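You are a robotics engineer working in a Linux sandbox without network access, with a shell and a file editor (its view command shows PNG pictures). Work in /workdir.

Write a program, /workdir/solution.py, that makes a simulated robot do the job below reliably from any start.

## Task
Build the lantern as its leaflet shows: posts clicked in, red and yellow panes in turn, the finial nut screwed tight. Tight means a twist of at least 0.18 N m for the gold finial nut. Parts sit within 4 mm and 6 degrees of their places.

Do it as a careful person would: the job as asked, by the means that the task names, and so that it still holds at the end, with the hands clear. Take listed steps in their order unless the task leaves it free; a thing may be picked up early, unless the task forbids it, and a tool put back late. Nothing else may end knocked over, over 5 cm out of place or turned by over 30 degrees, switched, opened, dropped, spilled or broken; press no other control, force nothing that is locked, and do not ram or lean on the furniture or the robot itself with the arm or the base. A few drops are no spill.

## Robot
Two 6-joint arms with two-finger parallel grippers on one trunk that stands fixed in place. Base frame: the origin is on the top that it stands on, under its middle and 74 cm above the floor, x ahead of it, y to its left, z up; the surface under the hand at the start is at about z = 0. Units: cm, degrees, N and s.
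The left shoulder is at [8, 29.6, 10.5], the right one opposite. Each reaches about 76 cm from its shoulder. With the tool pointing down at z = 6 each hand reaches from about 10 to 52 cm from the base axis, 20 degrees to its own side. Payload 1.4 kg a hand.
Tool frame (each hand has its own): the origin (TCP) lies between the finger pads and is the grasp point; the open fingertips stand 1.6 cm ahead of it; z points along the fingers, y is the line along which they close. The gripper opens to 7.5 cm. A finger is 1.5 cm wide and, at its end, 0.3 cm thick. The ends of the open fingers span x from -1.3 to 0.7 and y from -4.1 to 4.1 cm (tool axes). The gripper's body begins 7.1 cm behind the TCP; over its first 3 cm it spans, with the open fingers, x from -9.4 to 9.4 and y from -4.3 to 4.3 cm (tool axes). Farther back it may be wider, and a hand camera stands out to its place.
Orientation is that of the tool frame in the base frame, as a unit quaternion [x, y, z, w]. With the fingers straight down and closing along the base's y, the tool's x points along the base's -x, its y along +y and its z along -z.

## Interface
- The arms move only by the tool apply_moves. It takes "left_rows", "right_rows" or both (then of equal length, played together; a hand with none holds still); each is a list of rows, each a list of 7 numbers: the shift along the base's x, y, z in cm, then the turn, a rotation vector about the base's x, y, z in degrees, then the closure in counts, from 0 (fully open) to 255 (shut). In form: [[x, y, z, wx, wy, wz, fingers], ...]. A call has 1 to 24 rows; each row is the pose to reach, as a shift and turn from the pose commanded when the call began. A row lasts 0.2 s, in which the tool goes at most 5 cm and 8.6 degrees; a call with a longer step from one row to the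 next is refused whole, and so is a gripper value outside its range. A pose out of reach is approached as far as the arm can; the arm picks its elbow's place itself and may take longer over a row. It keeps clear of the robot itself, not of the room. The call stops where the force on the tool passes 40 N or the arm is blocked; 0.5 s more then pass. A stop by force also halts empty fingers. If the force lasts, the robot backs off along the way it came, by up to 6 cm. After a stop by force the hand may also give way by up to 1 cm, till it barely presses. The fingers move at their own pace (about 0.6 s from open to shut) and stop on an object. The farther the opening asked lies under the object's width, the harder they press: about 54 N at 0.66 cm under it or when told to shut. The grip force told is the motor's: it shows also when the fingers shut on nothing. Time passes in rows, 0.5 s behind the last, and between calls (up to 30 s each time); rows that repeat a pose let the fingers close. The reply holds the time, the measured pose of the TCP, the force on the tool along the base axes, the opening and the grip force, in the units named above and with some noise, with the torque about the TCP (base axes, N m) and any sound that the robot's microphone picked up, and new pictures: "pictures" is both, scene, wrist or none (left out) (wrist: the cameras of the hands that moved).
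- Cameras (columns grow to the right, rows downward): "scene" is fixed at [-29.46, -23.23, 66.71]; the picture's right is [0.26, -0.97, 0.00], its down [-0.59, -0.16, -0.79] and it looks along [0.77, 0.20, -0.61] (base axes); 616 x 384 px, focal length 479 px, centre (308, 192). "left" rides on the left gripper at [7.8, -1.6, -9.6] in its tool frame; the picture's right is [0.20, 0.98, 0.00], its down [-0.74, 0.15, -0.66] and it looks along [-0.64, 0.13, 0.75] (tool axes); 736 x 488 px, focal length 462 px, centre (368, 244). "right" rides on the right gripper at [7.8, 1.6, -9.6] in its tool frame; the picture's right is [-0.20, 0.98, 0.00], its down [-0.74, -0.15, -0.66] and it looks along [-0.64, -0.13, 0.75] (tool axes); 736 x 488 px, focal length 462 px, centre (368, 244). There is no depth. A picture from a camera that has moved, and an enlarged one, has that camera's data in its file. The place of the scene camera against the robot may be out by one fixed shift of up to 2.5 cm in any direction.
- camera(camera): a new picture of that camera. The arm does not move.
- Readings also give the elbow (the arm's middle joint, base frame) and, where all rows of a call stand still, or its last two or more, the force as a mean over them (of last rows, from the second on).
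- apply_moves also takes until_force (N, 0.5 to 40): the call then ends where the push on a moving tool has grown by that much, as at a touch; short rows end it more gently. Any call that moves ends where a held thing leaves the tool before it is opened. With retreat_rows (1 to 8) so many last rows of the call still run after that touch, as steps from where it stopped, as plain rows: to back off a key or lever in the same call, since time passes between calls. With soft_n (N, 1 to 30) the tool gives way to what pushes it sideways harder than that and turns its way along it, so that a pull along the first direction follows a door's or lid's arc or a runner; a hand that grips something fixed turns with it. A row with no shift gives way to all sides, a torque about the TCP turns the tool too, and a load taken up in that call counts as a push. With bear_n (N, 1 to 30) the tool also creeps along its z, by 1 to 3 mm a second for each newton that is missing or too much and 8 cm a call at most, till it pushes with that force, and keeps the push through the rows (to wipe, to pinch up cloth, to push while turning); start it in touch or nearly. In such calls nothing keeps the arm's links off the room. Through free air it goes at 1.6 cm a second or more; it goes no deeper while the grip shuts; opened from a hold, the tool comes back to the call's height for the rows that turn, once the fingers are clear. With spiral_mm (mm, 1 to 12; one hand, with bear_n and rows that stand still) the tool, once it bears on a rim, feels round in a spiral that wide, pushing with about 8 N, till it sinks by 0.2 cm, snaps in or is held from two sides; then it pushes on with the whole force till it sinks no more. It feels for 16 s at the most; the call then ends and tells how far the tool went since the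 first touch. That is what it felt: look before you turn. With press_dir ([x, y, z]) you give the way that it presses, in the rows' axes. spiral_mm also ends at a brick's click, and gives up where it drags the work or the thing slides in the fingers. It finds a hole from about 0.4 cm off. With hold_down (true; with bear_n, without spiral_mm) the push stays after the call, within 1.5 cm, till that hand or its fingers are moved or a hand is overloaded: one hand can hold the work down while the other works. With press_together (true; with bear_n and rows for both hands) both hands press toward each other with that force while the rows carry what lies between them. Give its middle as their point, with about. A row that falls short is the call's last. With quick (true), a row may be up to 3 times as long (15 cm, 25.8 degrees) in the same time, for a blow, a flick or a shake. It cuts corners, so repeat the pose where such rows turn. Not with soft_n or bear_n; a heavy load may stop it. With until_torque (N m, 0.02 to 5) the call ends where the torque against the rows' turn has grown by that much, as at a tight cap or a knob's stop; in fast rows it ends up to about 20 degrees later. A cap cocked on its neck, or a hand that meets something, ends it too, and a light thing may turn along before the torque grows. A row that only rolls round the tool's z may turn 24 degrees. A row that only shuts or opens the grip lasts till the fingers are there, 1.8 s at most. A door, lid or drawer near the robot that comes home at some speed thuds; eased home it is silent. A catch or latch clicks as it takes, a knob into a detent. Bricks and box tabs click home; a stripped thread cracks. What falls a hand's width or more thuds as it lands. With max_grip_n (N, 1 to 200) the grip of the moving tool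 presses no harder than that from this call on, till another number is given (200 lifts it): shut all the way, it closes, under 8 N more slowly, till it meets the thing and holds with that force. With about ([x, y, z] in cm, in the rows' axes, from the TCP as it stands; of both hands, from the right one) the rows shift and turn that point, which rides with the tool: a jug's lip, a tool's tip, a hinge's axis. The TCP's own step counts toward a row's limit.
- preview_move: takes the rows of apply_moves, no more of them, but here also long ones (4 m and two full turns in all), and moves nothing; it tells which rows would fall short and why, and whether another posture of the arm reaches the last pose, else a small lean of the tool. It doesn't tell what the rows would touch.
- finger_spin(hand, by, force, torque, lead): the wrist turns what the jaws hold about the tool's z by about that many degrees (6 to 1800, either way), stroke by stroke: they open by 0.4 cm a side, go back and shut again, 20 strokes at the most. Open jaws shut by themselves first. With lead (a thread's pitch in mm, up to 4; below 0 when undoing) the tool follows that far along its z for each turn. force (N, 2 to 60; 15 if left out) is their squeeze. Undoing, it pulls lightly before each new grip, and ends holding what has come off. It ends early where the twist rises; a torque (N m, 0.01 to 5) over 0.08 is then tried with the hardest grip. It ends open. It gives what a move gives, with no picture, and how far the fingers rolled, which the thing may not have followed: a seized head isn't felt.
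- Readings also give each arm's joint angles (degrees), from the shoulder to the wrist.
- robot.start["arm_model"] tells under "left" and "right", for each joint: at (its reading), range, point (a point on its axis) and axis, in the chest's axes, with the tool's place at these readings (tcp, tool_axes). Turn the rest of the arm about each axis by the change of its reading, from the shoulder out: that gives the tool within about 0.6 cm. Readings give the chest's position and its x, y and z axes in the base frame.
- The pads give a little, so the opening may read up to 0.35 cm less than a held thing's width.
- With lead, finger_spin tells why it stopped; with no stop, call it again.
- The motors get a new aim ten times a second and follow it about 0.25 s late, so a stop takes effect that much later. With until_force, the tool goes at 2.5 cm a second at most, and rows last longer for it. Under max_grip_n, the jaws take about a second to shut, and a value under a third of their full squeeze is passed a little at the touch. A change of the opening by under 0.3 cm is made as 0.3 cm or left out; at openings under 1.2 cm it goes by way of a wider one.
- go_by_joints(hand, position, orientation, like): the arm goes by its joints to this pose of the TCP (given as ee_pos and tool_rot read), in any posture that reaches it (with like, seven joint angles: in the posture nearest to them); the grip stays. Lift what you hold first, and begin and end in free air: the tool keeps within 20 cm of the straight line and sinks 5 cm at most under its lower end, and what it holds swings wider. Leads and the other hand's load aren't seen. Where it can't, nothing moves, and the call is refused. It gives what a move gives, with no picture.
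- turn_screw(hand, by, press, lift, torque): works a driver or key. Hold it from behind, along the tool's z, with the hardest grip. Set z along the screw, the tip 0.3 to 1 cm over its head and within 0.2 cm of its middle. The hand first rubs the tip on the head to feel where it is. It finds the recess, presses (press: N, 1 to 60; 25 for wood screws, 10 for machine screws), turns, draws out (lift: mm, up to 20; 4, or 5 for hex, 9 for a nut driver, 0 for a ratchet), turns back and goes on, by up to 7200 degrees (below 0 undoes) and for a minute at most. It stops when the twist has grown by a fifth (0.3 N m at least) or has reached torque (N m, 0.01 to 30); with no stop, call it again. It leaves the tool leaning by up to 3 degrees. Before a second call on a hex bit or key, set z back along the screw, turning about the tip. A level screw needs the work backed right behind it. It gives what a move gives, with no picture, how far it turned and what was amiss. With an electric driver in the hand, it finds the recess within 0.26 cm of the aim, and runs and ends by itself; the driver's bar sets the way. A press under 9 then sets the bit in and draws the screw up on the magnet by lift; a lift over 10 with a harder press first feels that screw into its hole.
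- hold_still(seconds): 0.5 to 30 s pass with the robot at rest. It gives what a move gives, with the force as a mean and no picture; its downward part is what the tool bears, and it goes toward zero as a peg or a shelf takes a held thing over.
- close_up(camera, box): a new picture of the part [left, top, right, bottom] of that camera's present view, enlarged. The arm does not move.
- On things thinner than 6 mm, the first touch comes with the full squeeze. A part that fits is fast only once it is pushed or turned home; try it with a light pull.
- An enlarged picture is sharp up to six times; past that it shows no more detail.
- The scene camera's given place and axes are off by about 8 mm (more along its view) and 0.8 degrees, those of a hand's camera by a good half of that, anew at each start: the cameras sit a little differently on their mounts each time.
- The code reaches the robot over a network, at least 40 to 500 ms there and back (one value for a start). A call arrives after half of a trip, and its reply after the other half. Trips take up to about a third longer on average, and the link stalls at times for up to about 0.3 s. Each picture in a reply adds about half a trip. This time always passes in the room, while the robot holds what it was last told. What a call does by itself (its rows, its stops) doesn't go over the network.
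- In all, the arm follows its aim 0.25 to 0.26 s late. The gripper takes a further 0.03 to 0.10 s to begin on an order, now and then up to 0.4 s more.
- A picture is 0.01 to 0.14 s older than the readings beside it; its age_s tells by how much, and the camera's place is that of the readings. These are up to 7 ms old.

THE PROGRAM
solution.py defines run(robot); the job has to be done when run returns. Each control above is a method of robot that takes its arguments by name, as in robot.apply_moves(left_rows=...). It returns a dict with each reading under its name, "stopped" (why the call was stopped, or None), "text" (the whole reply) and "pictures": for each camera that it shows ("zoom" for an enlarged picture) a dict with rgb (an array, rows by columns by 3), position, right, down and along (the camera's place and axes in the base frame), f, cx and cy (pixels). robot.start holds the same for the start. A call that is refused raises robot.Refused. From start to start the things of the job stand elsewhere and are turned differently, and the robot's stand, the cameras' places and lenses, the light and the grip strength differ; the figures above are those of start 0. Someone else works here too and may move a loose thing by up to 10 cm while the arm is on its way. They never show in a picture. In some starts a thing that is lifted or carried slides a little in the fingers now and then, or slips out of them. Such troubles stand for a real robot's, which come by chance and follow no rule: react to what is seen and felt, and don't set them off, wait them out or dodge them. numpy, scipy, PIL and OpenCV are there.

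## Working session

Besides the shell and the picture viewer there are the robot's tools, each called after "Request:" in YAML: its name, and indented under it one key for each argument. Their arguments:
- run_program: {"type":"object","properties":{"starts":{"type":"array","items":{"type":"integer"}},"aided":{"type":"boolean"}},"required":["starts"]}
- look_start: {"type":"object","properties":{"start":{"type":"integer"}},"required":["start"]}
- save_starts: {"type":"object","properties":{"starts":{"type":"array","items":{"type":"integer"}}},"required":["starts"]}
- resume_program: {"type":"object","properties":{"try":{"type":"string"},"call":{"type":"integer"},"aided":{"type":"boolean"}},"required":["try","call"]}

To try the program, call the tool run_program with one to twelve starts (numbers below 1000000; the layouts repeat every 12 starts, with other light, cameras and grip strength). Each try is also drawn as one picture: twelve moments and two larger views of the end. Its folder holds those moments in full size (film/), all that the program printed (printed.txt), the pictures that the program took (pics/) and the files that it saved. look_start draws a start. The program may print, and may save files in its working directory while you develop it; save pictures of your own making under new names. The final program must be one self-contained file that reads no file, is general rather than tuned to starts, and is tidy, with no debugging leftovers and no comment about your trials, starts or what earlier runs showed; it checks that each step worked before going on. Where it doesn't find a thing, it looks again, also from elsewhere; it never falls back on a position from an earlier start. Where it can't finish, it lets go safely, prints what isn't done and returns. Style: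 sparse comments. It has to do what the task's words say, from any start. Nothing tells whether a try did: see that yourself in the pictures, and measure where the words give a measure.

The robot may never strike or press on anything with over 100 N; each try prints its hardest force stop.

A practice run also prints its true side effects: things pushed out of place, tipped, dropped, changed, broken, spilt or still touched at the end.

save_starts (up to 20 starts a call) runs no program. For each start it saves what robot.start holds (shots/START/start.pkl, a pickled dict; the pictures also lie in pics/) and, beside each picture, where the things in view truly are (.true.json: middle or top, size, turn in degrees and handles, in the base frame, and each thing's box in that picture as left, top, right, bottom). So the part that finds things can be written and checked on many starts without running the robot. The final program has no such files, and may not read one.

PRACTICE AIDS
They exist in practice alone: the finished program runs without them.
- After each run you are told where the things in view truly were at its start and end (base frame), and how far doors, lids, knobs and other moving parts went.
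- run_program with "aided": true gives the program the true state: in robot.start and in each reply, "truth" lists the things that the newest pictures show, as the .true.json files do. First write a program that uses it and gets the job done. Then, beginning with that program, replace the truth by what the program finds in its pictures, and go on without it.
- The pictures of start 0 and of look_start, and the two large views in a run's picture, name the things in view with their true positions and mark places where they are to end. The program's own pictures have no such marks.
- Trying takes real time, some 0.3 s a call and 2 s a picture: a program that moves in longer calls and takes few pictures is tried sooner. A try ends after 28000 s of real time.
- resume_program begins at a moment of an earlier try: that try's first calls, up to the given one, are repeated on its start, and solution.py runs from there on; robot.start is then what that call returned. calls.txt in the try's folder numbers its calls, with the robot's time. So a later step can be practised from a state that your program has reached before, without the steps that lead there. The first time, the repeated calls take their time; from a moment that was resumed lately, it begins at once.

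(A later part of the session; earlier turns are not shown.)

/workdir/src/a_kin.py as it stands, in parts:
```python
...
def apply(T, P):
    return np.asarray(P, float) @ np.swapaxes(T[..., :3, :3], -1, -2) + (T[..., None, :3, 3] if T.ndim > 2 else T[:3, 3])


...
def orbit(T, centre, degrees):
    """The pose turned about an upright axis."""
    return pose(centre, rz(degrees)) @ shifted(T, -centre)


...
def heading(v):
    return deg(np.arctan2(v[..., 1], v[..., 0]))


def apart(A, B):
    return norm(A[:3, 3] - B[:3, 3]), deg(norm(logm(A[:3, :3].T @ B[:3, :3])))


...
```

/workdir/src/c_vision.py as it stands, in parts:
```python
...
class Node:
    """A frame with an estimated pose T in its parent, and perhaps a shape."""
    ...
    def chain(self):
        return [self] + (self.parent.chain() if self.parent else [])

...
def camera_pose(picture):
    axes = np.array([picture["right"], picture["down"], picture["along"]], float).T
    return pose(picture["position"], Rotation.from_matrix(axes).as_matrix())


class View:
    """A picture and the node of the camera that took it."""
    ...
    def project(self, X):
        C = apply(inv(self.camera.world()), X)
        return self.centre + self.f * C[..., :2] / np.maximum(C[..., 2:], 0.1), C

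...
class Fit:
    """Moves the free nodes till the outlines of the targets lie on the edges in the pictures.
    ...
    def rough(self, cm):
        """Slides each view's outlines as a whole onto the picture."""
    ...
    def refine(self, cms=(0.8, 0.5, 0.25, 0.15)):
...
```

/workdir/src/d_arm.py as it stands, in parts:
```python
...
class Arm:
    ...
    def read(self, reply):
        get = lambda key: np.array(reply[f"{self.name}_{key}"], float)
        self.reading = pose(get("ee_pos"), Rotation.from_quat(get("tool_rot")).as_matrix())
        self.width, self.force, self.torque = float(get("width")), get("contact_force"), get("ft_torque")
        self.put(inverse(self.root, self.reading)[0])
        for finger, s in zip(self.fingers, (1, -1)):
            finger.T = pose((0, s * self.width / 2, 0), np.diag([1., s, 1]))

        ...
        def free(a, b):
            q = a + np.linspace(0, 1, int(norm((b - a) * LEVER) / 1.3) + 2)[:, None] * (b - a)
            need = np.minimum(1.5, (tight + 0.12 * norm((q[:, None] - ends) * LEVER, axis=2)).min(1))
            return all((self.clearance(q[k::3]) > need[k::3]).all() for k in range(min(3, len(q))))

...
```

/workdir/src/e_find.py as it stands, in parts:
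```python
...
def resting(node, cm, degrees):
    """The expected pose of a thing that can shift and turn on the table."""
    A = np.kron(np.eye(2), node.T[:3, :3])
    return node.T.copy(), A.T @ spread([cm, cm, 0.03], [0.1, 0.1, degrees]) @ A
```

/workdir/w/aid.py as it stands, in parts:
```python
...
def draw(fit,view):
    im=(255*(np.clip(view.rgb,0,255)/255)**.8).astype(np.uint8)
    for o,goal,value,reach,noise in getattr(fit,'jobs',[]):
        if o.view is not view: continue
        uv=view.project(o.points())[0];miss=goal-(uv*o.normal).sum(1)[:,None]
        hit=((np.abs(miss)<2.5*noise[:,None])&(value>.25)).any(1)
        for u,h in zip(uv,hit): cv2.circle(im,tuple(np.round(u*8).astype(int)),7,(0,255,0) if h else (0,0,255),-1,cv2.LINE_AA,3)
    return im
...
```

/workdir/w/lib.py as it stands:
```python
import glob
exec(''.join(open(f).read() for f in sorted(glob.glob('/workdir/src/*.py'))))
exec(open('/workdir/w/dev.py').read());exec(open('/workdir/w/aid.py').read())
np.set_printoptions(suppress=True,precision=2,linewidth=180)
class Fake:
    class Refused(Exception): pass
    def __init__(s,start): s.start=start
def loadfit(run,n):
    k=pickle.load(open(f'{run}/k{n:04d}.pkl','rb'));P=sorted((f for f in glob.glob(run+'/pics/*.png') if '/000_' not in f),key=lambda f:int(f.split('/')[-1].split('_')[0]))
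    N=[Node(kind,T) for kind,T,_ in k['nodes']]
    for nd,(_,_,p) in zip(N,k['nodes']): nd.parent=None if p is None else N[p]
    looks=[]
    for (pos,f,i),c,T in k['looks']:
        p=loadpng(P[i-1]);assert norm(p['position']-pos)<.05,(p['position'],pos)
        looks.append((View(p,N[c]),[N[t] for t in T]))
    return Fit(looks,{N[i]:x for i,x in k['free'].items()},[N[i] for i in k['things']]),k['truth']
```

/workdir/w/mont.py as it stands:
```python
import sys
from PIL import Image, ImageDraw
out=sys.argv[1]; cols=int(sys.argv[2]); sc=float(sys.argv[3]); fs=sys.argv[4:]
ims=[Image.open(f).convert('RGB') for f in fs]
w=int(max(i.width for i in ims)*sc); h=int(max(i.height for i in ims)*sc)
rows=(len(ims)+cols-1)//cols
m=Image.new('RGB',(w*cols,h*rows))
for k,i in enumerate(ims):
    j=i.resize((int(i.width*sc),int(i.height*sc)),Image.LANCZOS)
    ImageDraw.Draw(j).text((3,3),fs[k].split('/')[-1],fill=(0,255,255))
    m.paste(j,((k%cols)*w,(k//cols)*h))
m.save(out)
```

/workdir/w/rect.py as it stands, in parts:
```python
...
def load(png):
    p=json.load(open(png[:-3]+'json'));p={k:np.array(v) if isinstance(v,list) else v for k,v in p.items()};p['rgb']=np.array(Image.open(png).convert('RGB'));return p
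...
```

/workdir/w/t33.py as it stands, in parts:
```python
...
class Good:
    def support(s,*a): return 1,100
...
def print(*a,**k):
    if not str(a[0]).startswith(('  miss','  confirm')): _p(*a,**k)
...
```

```bash
cd /workdir/runs/023_start26; ls f0750* f0401* f0697* f0407* f0576*; python3 ../../w/mont.py /workdir/w/a.png 2 0.9 f0750* f0697* f0401* f0576*
```

```text
f0401_0_fix_base.jpg
f0401_1_fix_base.jpg
f0407_0_fix_base.jpg
f0407_1_fix_base.jpg
f0576_0_fix_base.jpg
f0576_1_fix_base.jpg
f0697_0_fix_nut.jpg
f0750_0_fix_nut.jpg
```

View /workdir/w/a.png

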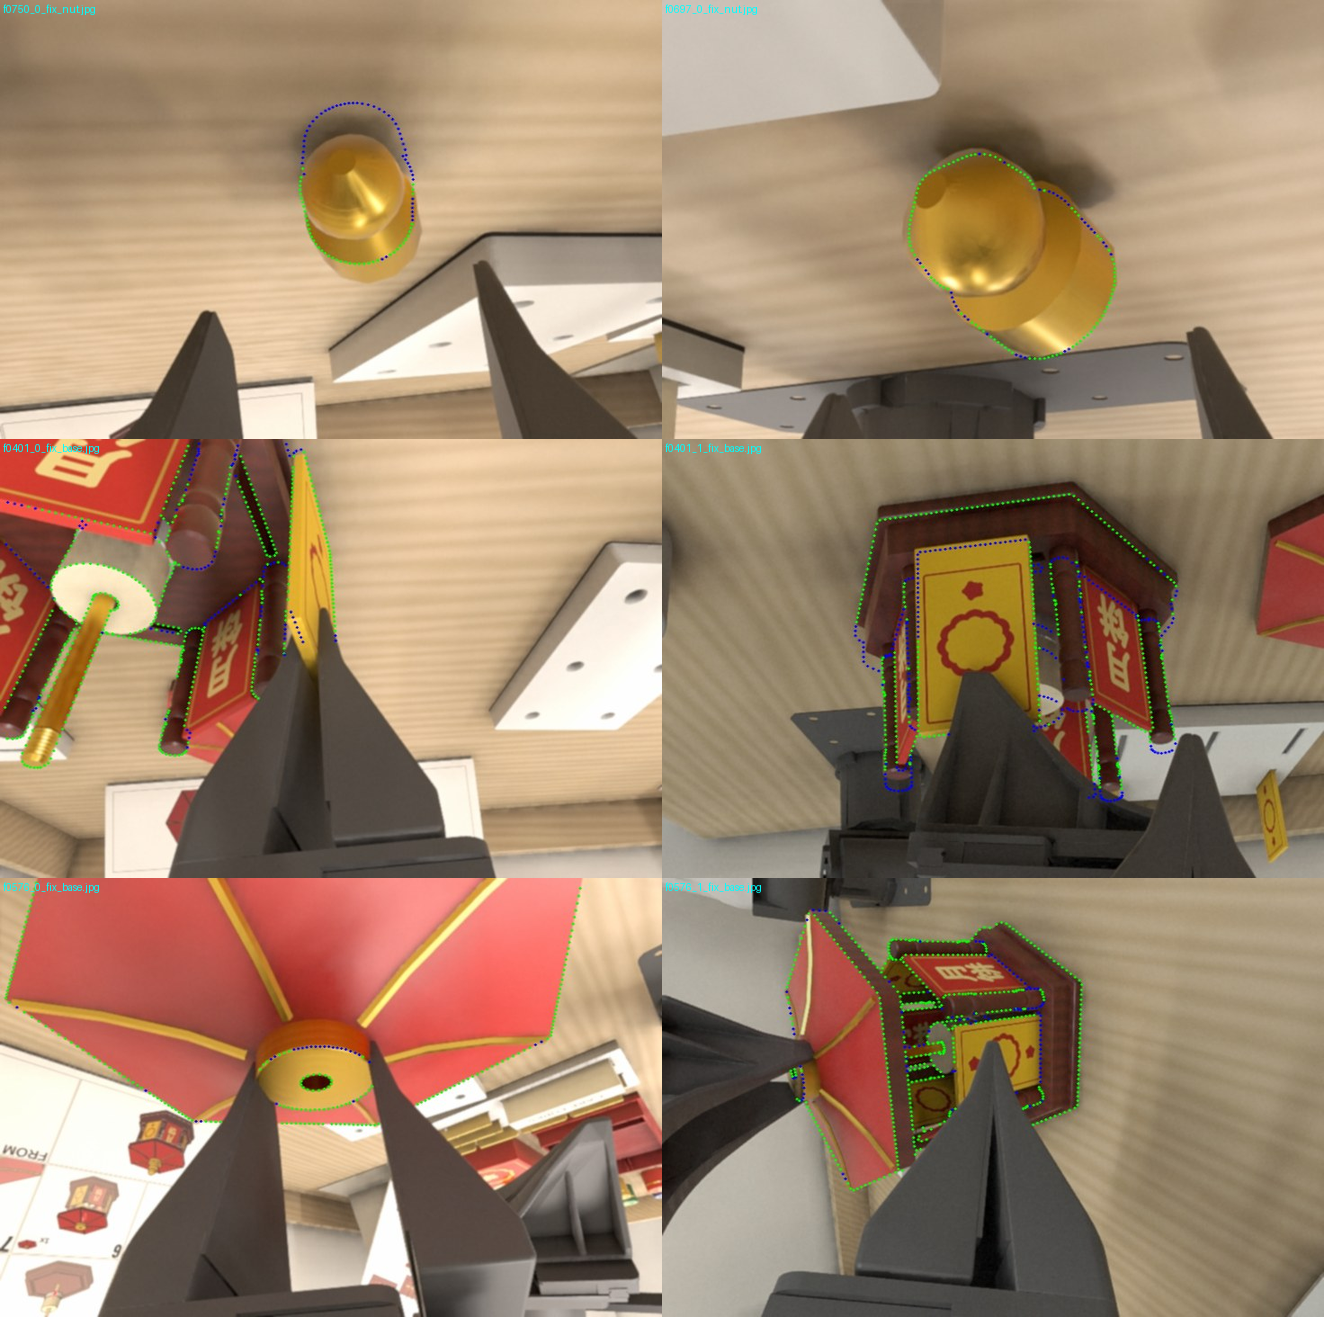

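```bash
cd /workdir; cat > w/t38.py <<'E'
exec(open('w/lib.py').read())
import sys,re
run=sys.argv[1]
for f in sorted(glob.glob(run+'/k*.pkl')):
    n=int(f[-8:-4])
    if len(sys.argv)>2 and str(n) not in sys.argv[2:]: continue
    fit,truth=loadfit(run,n)
    hand=[nd for nd in fit.free if nd.kind=='palm'][0]
    cm=1/np.sqrt(fit.free[hand][1][0,0])/.4
    if cm<1: continue
    before={nd:nd.T for nd in fit.free};t0=time.time()
    fam=[t for t in fit.looks[0][1] if not any(c.kind=='palm' for c in t.chain())]
    def sup(): return ' '.join('%.2f:%d'%fit.support(None,v) for v,_ in fit.looks)
    fit.refine((1.2,.8,.5,.25,.15));a=sup();A={nd:nd.T for nd in fit.free};t1=time.time()
    for nd,T in before.items(): nd.T=T
    Fit([(v,fam) for v,_ in fit.looks],fit.free,fit.things).rough(1.8)
    fit.refine((.8,.5,.25,.15));b=sup()
    print(n,fam[0].kind,a,'|',b,'diff',np.round([apart(A[nd],nd.T)[0] for nd in fit.free if nd.kind=='palm'],2),round(t1-t0,1),round(time.time()-t1,1),flush=True)
E
python3 w/t38.py runs/023_start26
```

```text
50 ring 0.99:121 | 1.00:121 diff [0.] 0.0 0.0
52 ring 0.97:111 | 0.97:111 diff [0.] 0.0 0.0
62 base 0.87:463 0.95:273 | 0.87:463 0.95:273 diff [0. 0.] 0.1 0.1
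79 post rack 0.96:365 | 0.96:365 diff [0.] 0.1 0.1
89 base 0.97:278 0.97:405 | 0.97:278 0.97:405 diff [0. 0.] 0.1 0.2
114 post rack 0.97:319 | 0.97:319 diff [0.] 0.1 0.1
123 base 0.94:451 0.94:518 | 0.94:451 0.94:518 diff [0. 0.] 0.2 0.2
142 post rack 0.95:157 | 0.95:157 diff [0.] 0.1 0.1
152 base 0.97:318 | 0.97:318 diff [0.] 0.1 0.1
156 base 0.93:548 0.94:530 | 0.93:548 0.94:530 diff [0. 0.] 0.2 0.2
175 post rack 0.97:214 | 0.97:214 diff [0.] 0.1 0.1
182 base 0.96:265 | 0.96:265 diff [0.] 0.1 0.1
186 base 0.94:556 0.97:407 | 0.94:554 0.97:407 diff [0. 0.] 0.2 0.2
205 post rack 0.99:123 | 0.99:123 diff [0.] 0.0 0.0
218 base 0.94:297 0.94:415 | 0.95:296 0.94:414 diff [0. 0.] 0.2 0.2
241 post rack 0.98:151 | 0.98:151 diff [0.] 0.0 0.0
251 base 0.92:157 0.89:214 | 0.92:157 0.89:214 diff [0.01 0.01] 0.2 0.2
273 pane rack 0.98:270 | 0.97:274 diff [0.02] 0.1 0.1
285 base 0.93:495 0.94:504 | 0.93:497 0.95:505 diff [0.01 0.02] 0.3 0.3
332 pane rack 0.99:199 | 0.99:199 diff [0.] 0.1 0.1
340 base 0.92:135 | 0.97:148 diff [0.8] 0.1 0.1
344 base 0.91:594 0.90:831 | 0.91:597 0.90:833 diff [0. 0.] 0.3 0.3
360 pane rack 0.91:168 | 0.99:170 diff [0.21] 0.0 0.1
372 base 0.92:549 0.90:569 | 0.92:550 0.90:568 diff [0. 0.] 0.3 0.3
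389 pane rack 0.98:150 | 0.98:150 diff [0.] 0.0 0.1
397 base 0.82:169 | 0.83:169 diff [0.09] 0.1 0.1
401 base 0.80:539 0.61:560 | 0.81:561 0.84:574 diff [0.04 0.52] 0.3 0.3
444 base 0.86:495 | 0.87:492 diff [0.01] 0.2 0.2
454 base 0.87:405 0.88:315 | 0.88:400 0.86:311 diff [0.02 0.02] 0.3 0.3
474 pane rack 0.97:148 | 0.97:148 diff [0.] 0.0 0.0
507 base 0.89:382 | 0.90:383 diff [0.] 0.2 0.2
511 base 0.87:534 0.87:369 | 0.87:533 0.87:368 diff [0.02 0.02] 0.3 0.3
531 pane rack 0.98:118 | 0.98:118 diff [0.] 0.0 0.0
542 base 0.93:381 0.85:582 | 0.94:380 0.85:580 diff [0.   0.01] 0.3 0.3
559 roof 0.97:83 | 0.97:83 diff [0.] 0.0 0.0
561 roof 0.92:191 | 0.92:191 diff [0.] 0.0 0.0
571 base 0.87:211 0.81:579 | 0.87:210 0.81:581 diff [0. 0.] 0.3 0.3
641 base 0.83:209 0.84:580 | 0.83:209 0.84:584 diff [0.01 0.  ] 0.3 0.3
675 nut 0.97:109 | 0.97:109 diff [0.] 0.0 0.0
677 nut 0.95:122 | 0.95:122 diff [0.] 0.0 0.0
695 nut 0.81:105 | 0.79:103 diff [0.07] 0.0 0.0
697 nut 0.74:129 | 0.41:123 diff [0.58] 0.0 0.0
730 nut 0.96:96 | 0.96:96 diff [0.02] 0.0 0.0
750 nut 0.48:90 | 0.72:88 diff [0.64] 0.0 0.0
779 nut 0.45:90 | 0.74:86 diff [0.75] 0.0 0.0
806 nut 0.44:88 | 0.74:89 diff [0.65] 0.0 0.0
834 nut 0.43:90 | 0.70:89 diff [0.62] 0.0 0.0
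```

```bash
cd /workdir; cat > w/t39.py <<'E'
exec(open('w/lib.py').read())
fs=[]
for s in range(12):
    d=pickle.load(open(f'shots/{s}/start.pkl','rb'));p=d['pictures']['scene'];v=View(p,Node(None,camera_pose(p)))
    im=np.ascontiguousarray(p['rgb']).copy()
    for y,c in ((-40,(255,0,0)),(-45,(0,160,0)),(-50,(0,0,255)),(45,(0,160,0))):
        uv=v.project(np.array([(x,y,0) for x in np.arange(-5,60,2.5)]))[0]
        for u in uv: cv2.circle(im,tuple(u.round().astype(int).tolist()),1,c,-1)
    Image.fromarray(im).save(f'/tmp/wall{s}.png');fs.append(f'/tmp/wall{s}.png')
import os;os.system('python3 w/mont.py w/a.png 3 0.85 '+' '.join(fs))
E
python3 w/t39.py
```

```text
(no output)
```

View /workdir/w/a.png

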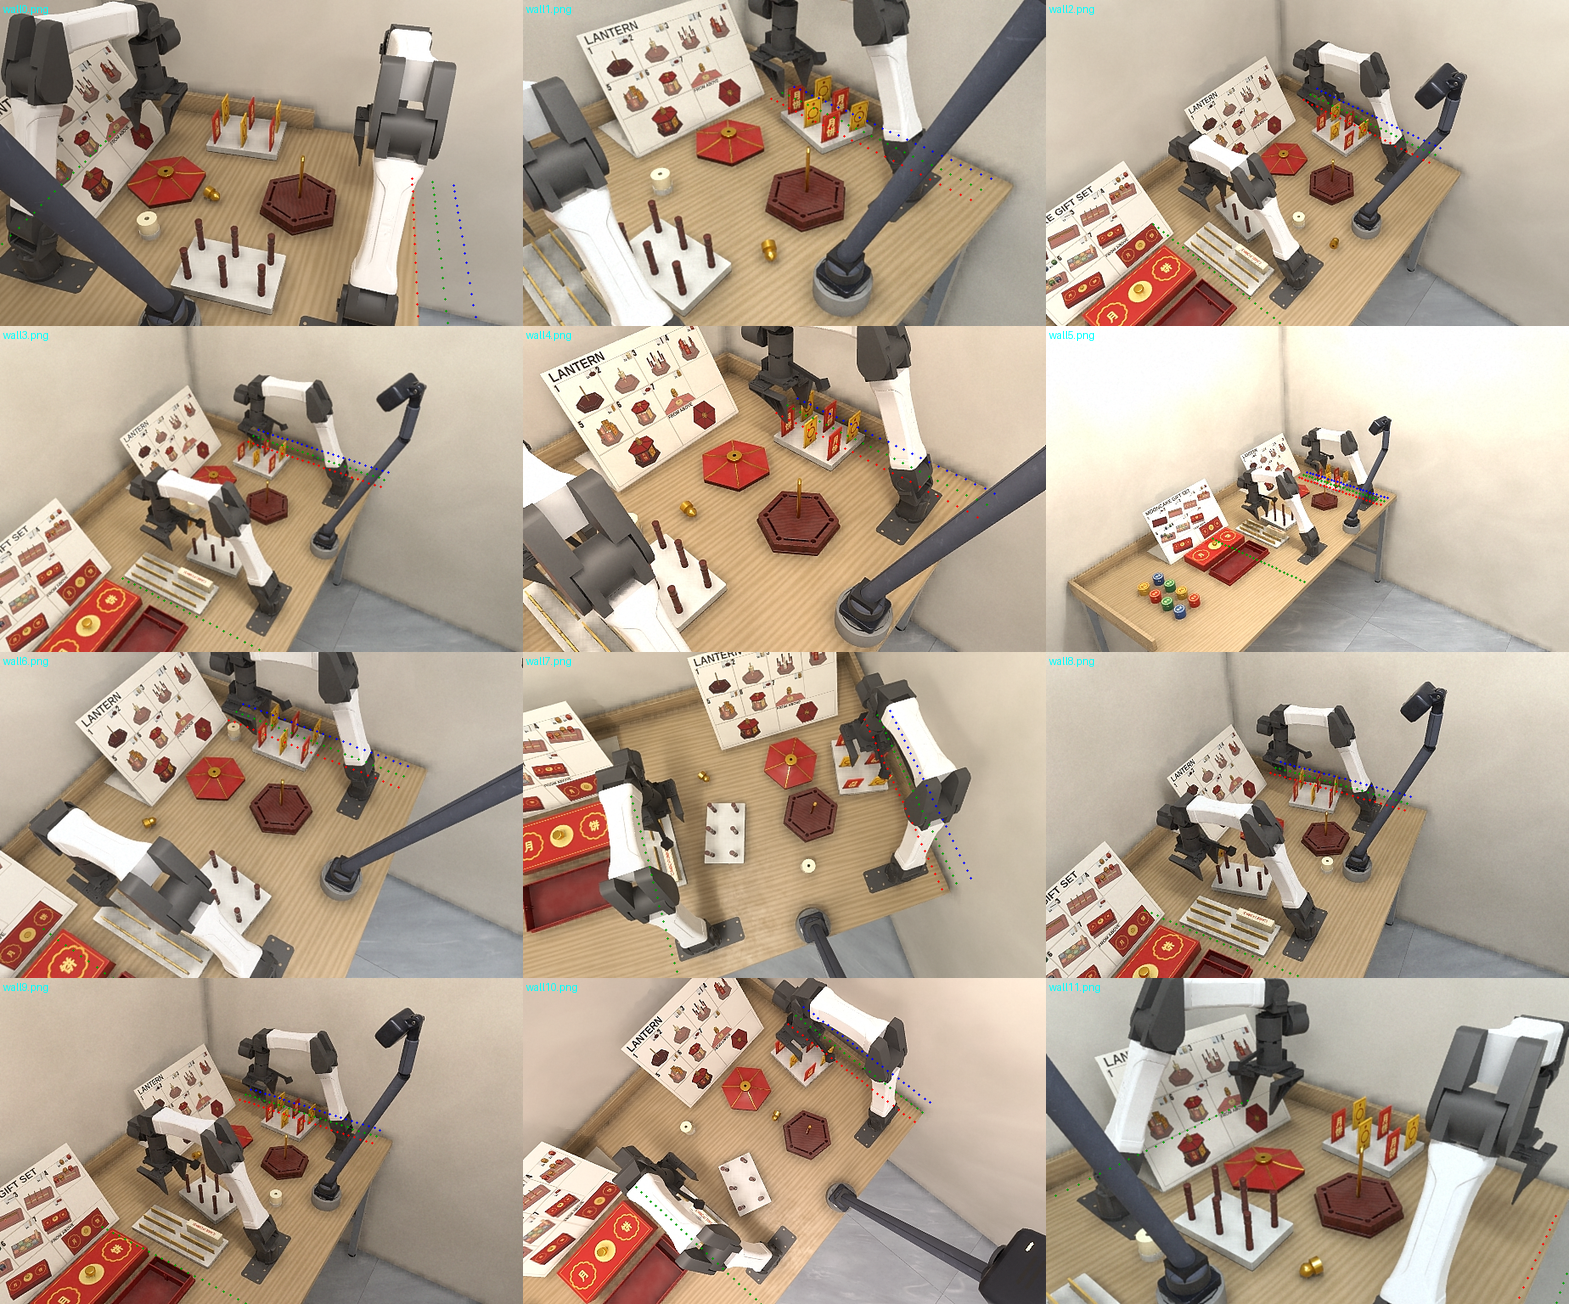

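```bash
cd /workdir; cat > w/t40.py <<'E'
exec(open('w/lib.py').read())
import sys,re
run=sys.argv[1];fs=[]
for n in map(int,sys.argv[2:]):
    fit,truth=loadfit(run,n)
    nut=fit.looks[0][1][0];before={nd:nd.T for nd in fit.free};out=[]
    for a in (0,-25,25,-50,50,180):
      for r in (0,1):
        for nd,T in before.items(): nd.T=T
        nut.T=orbit(nut.T,apply(nut.T,(0,0,1.7)),a);fit.free[nut]=resting(nut,.6,15)
        if r: fit.rough(1.8)
        fit.refine((.8,.5,.25,.15));out.append((fit.support()[0],a,r,heading(nut.axis),apply(nut.T,(0,0,1.85)),draw(fit,fit.looks[0][0])))
    out.sort(key=lambda o:-o[0])
    print(n,[(t['centre'],t['yaw'],t['tilt']) for t in truth if 'nut' in t['name']],heading(before[nut][:3,2]))
    for o in out[:4]: print('   ',np.round(o[:4],2),o[4])
    Image.fromarray(out[0][5]).save(f'/tmp/n{n}.png');fs.append(f'/tmp/n{n}.png')
import os;os.system('python3 w/mont.py w/a.png 3 0.7 '+' '.join(fs))
E
python3 w/t40.py runs/023_start26 677 695 697 730 750 834
```

```text
677 [([4.4, 12.1, 1.3], -74.0, 101)] -73.92291376559061
    [  0.97 -25.     1.   -74.38] [ 4.84 11.92  0.99]
    [  0.96  25.     1.   -74.19] [ 4.31 11.76  0.99]
    [  0.96   0.     0.   -74.29] [ 4.56 11.9   0.99]
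    [  0.96 -25.     0.   -74.39] [ 4.84 11.92  0.99]
695 [([20.1, 20.2, 1.2], -72.0, 96)] -15.510569280540546
    [ 0.84 50.    1.    9.61] [20.72 19.85  1.  ]
    [ 0.83 25.    1.    9.41] [20.6  20.15  1.  ]
    [ 0.83 25.    0.    9.37] [20.6  20.15  1.  ]
    [0.78 0.   1.   6.88] [20.64 20.42  1.  ]
697 [([20.1, 20.2, 1.2], -72.0, 96)] -15.510569280540546
    [0.75 0.   1.   8.55] [20.27 20.55  1.  ]
    [ 0.72 25.    0.    9.14] [20.24 20.28  1.  ]
    [ 0.72 25.    1.    9.09] [20.24 20.27  1.  ]
    [ 0.71 50.    1.    9.71] [20.32 20.03  1.  ]
730 [([20.1, 20.2, 1.2], -72.0, 96)] 5.622128987911539
    [ 0.96 25.    0.    3.88] [20.21 20.07  1.  ]
    [ 0.96 25.    1.    3.95] [20.21 20.07  1.  ]
    [0.96 0.   1.   3.73] [20.13 20.33  1.  ]
    [0.96 0.   0.   3.82] [20.12 20.34  1.  ]
750 [([19.4, 12.2, 1.2], 122.0, 96)] -162.10958522093864
    [   0.75    0.      1.   -161.32] [20.2 12.   1. ]
    [  0.68 180.     1.    16.4 ] [21.38 12.34  1.  ]
    [   0.48   25.      1.   -154.35] [20.09 12.09  1.  ]
    [   0.48  -25.      0.   -173.08] [19.71 11.85  1.  ]
834 [([19.4, 12.2, 1.2], 122.0, 96)] -162.3087885098096
    [   0.71    0.      1.   -160.72] [20.04 12.17  0.98]
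    [  0.63 180.     1.    13.37] [21.26 12.45  0.98]
    [   0.46   25.      1.   -153.48] [20.74 12.46  0.98]
    [  0.42 -25.     0.   176.37] [19.92 12.38  0.98]
```

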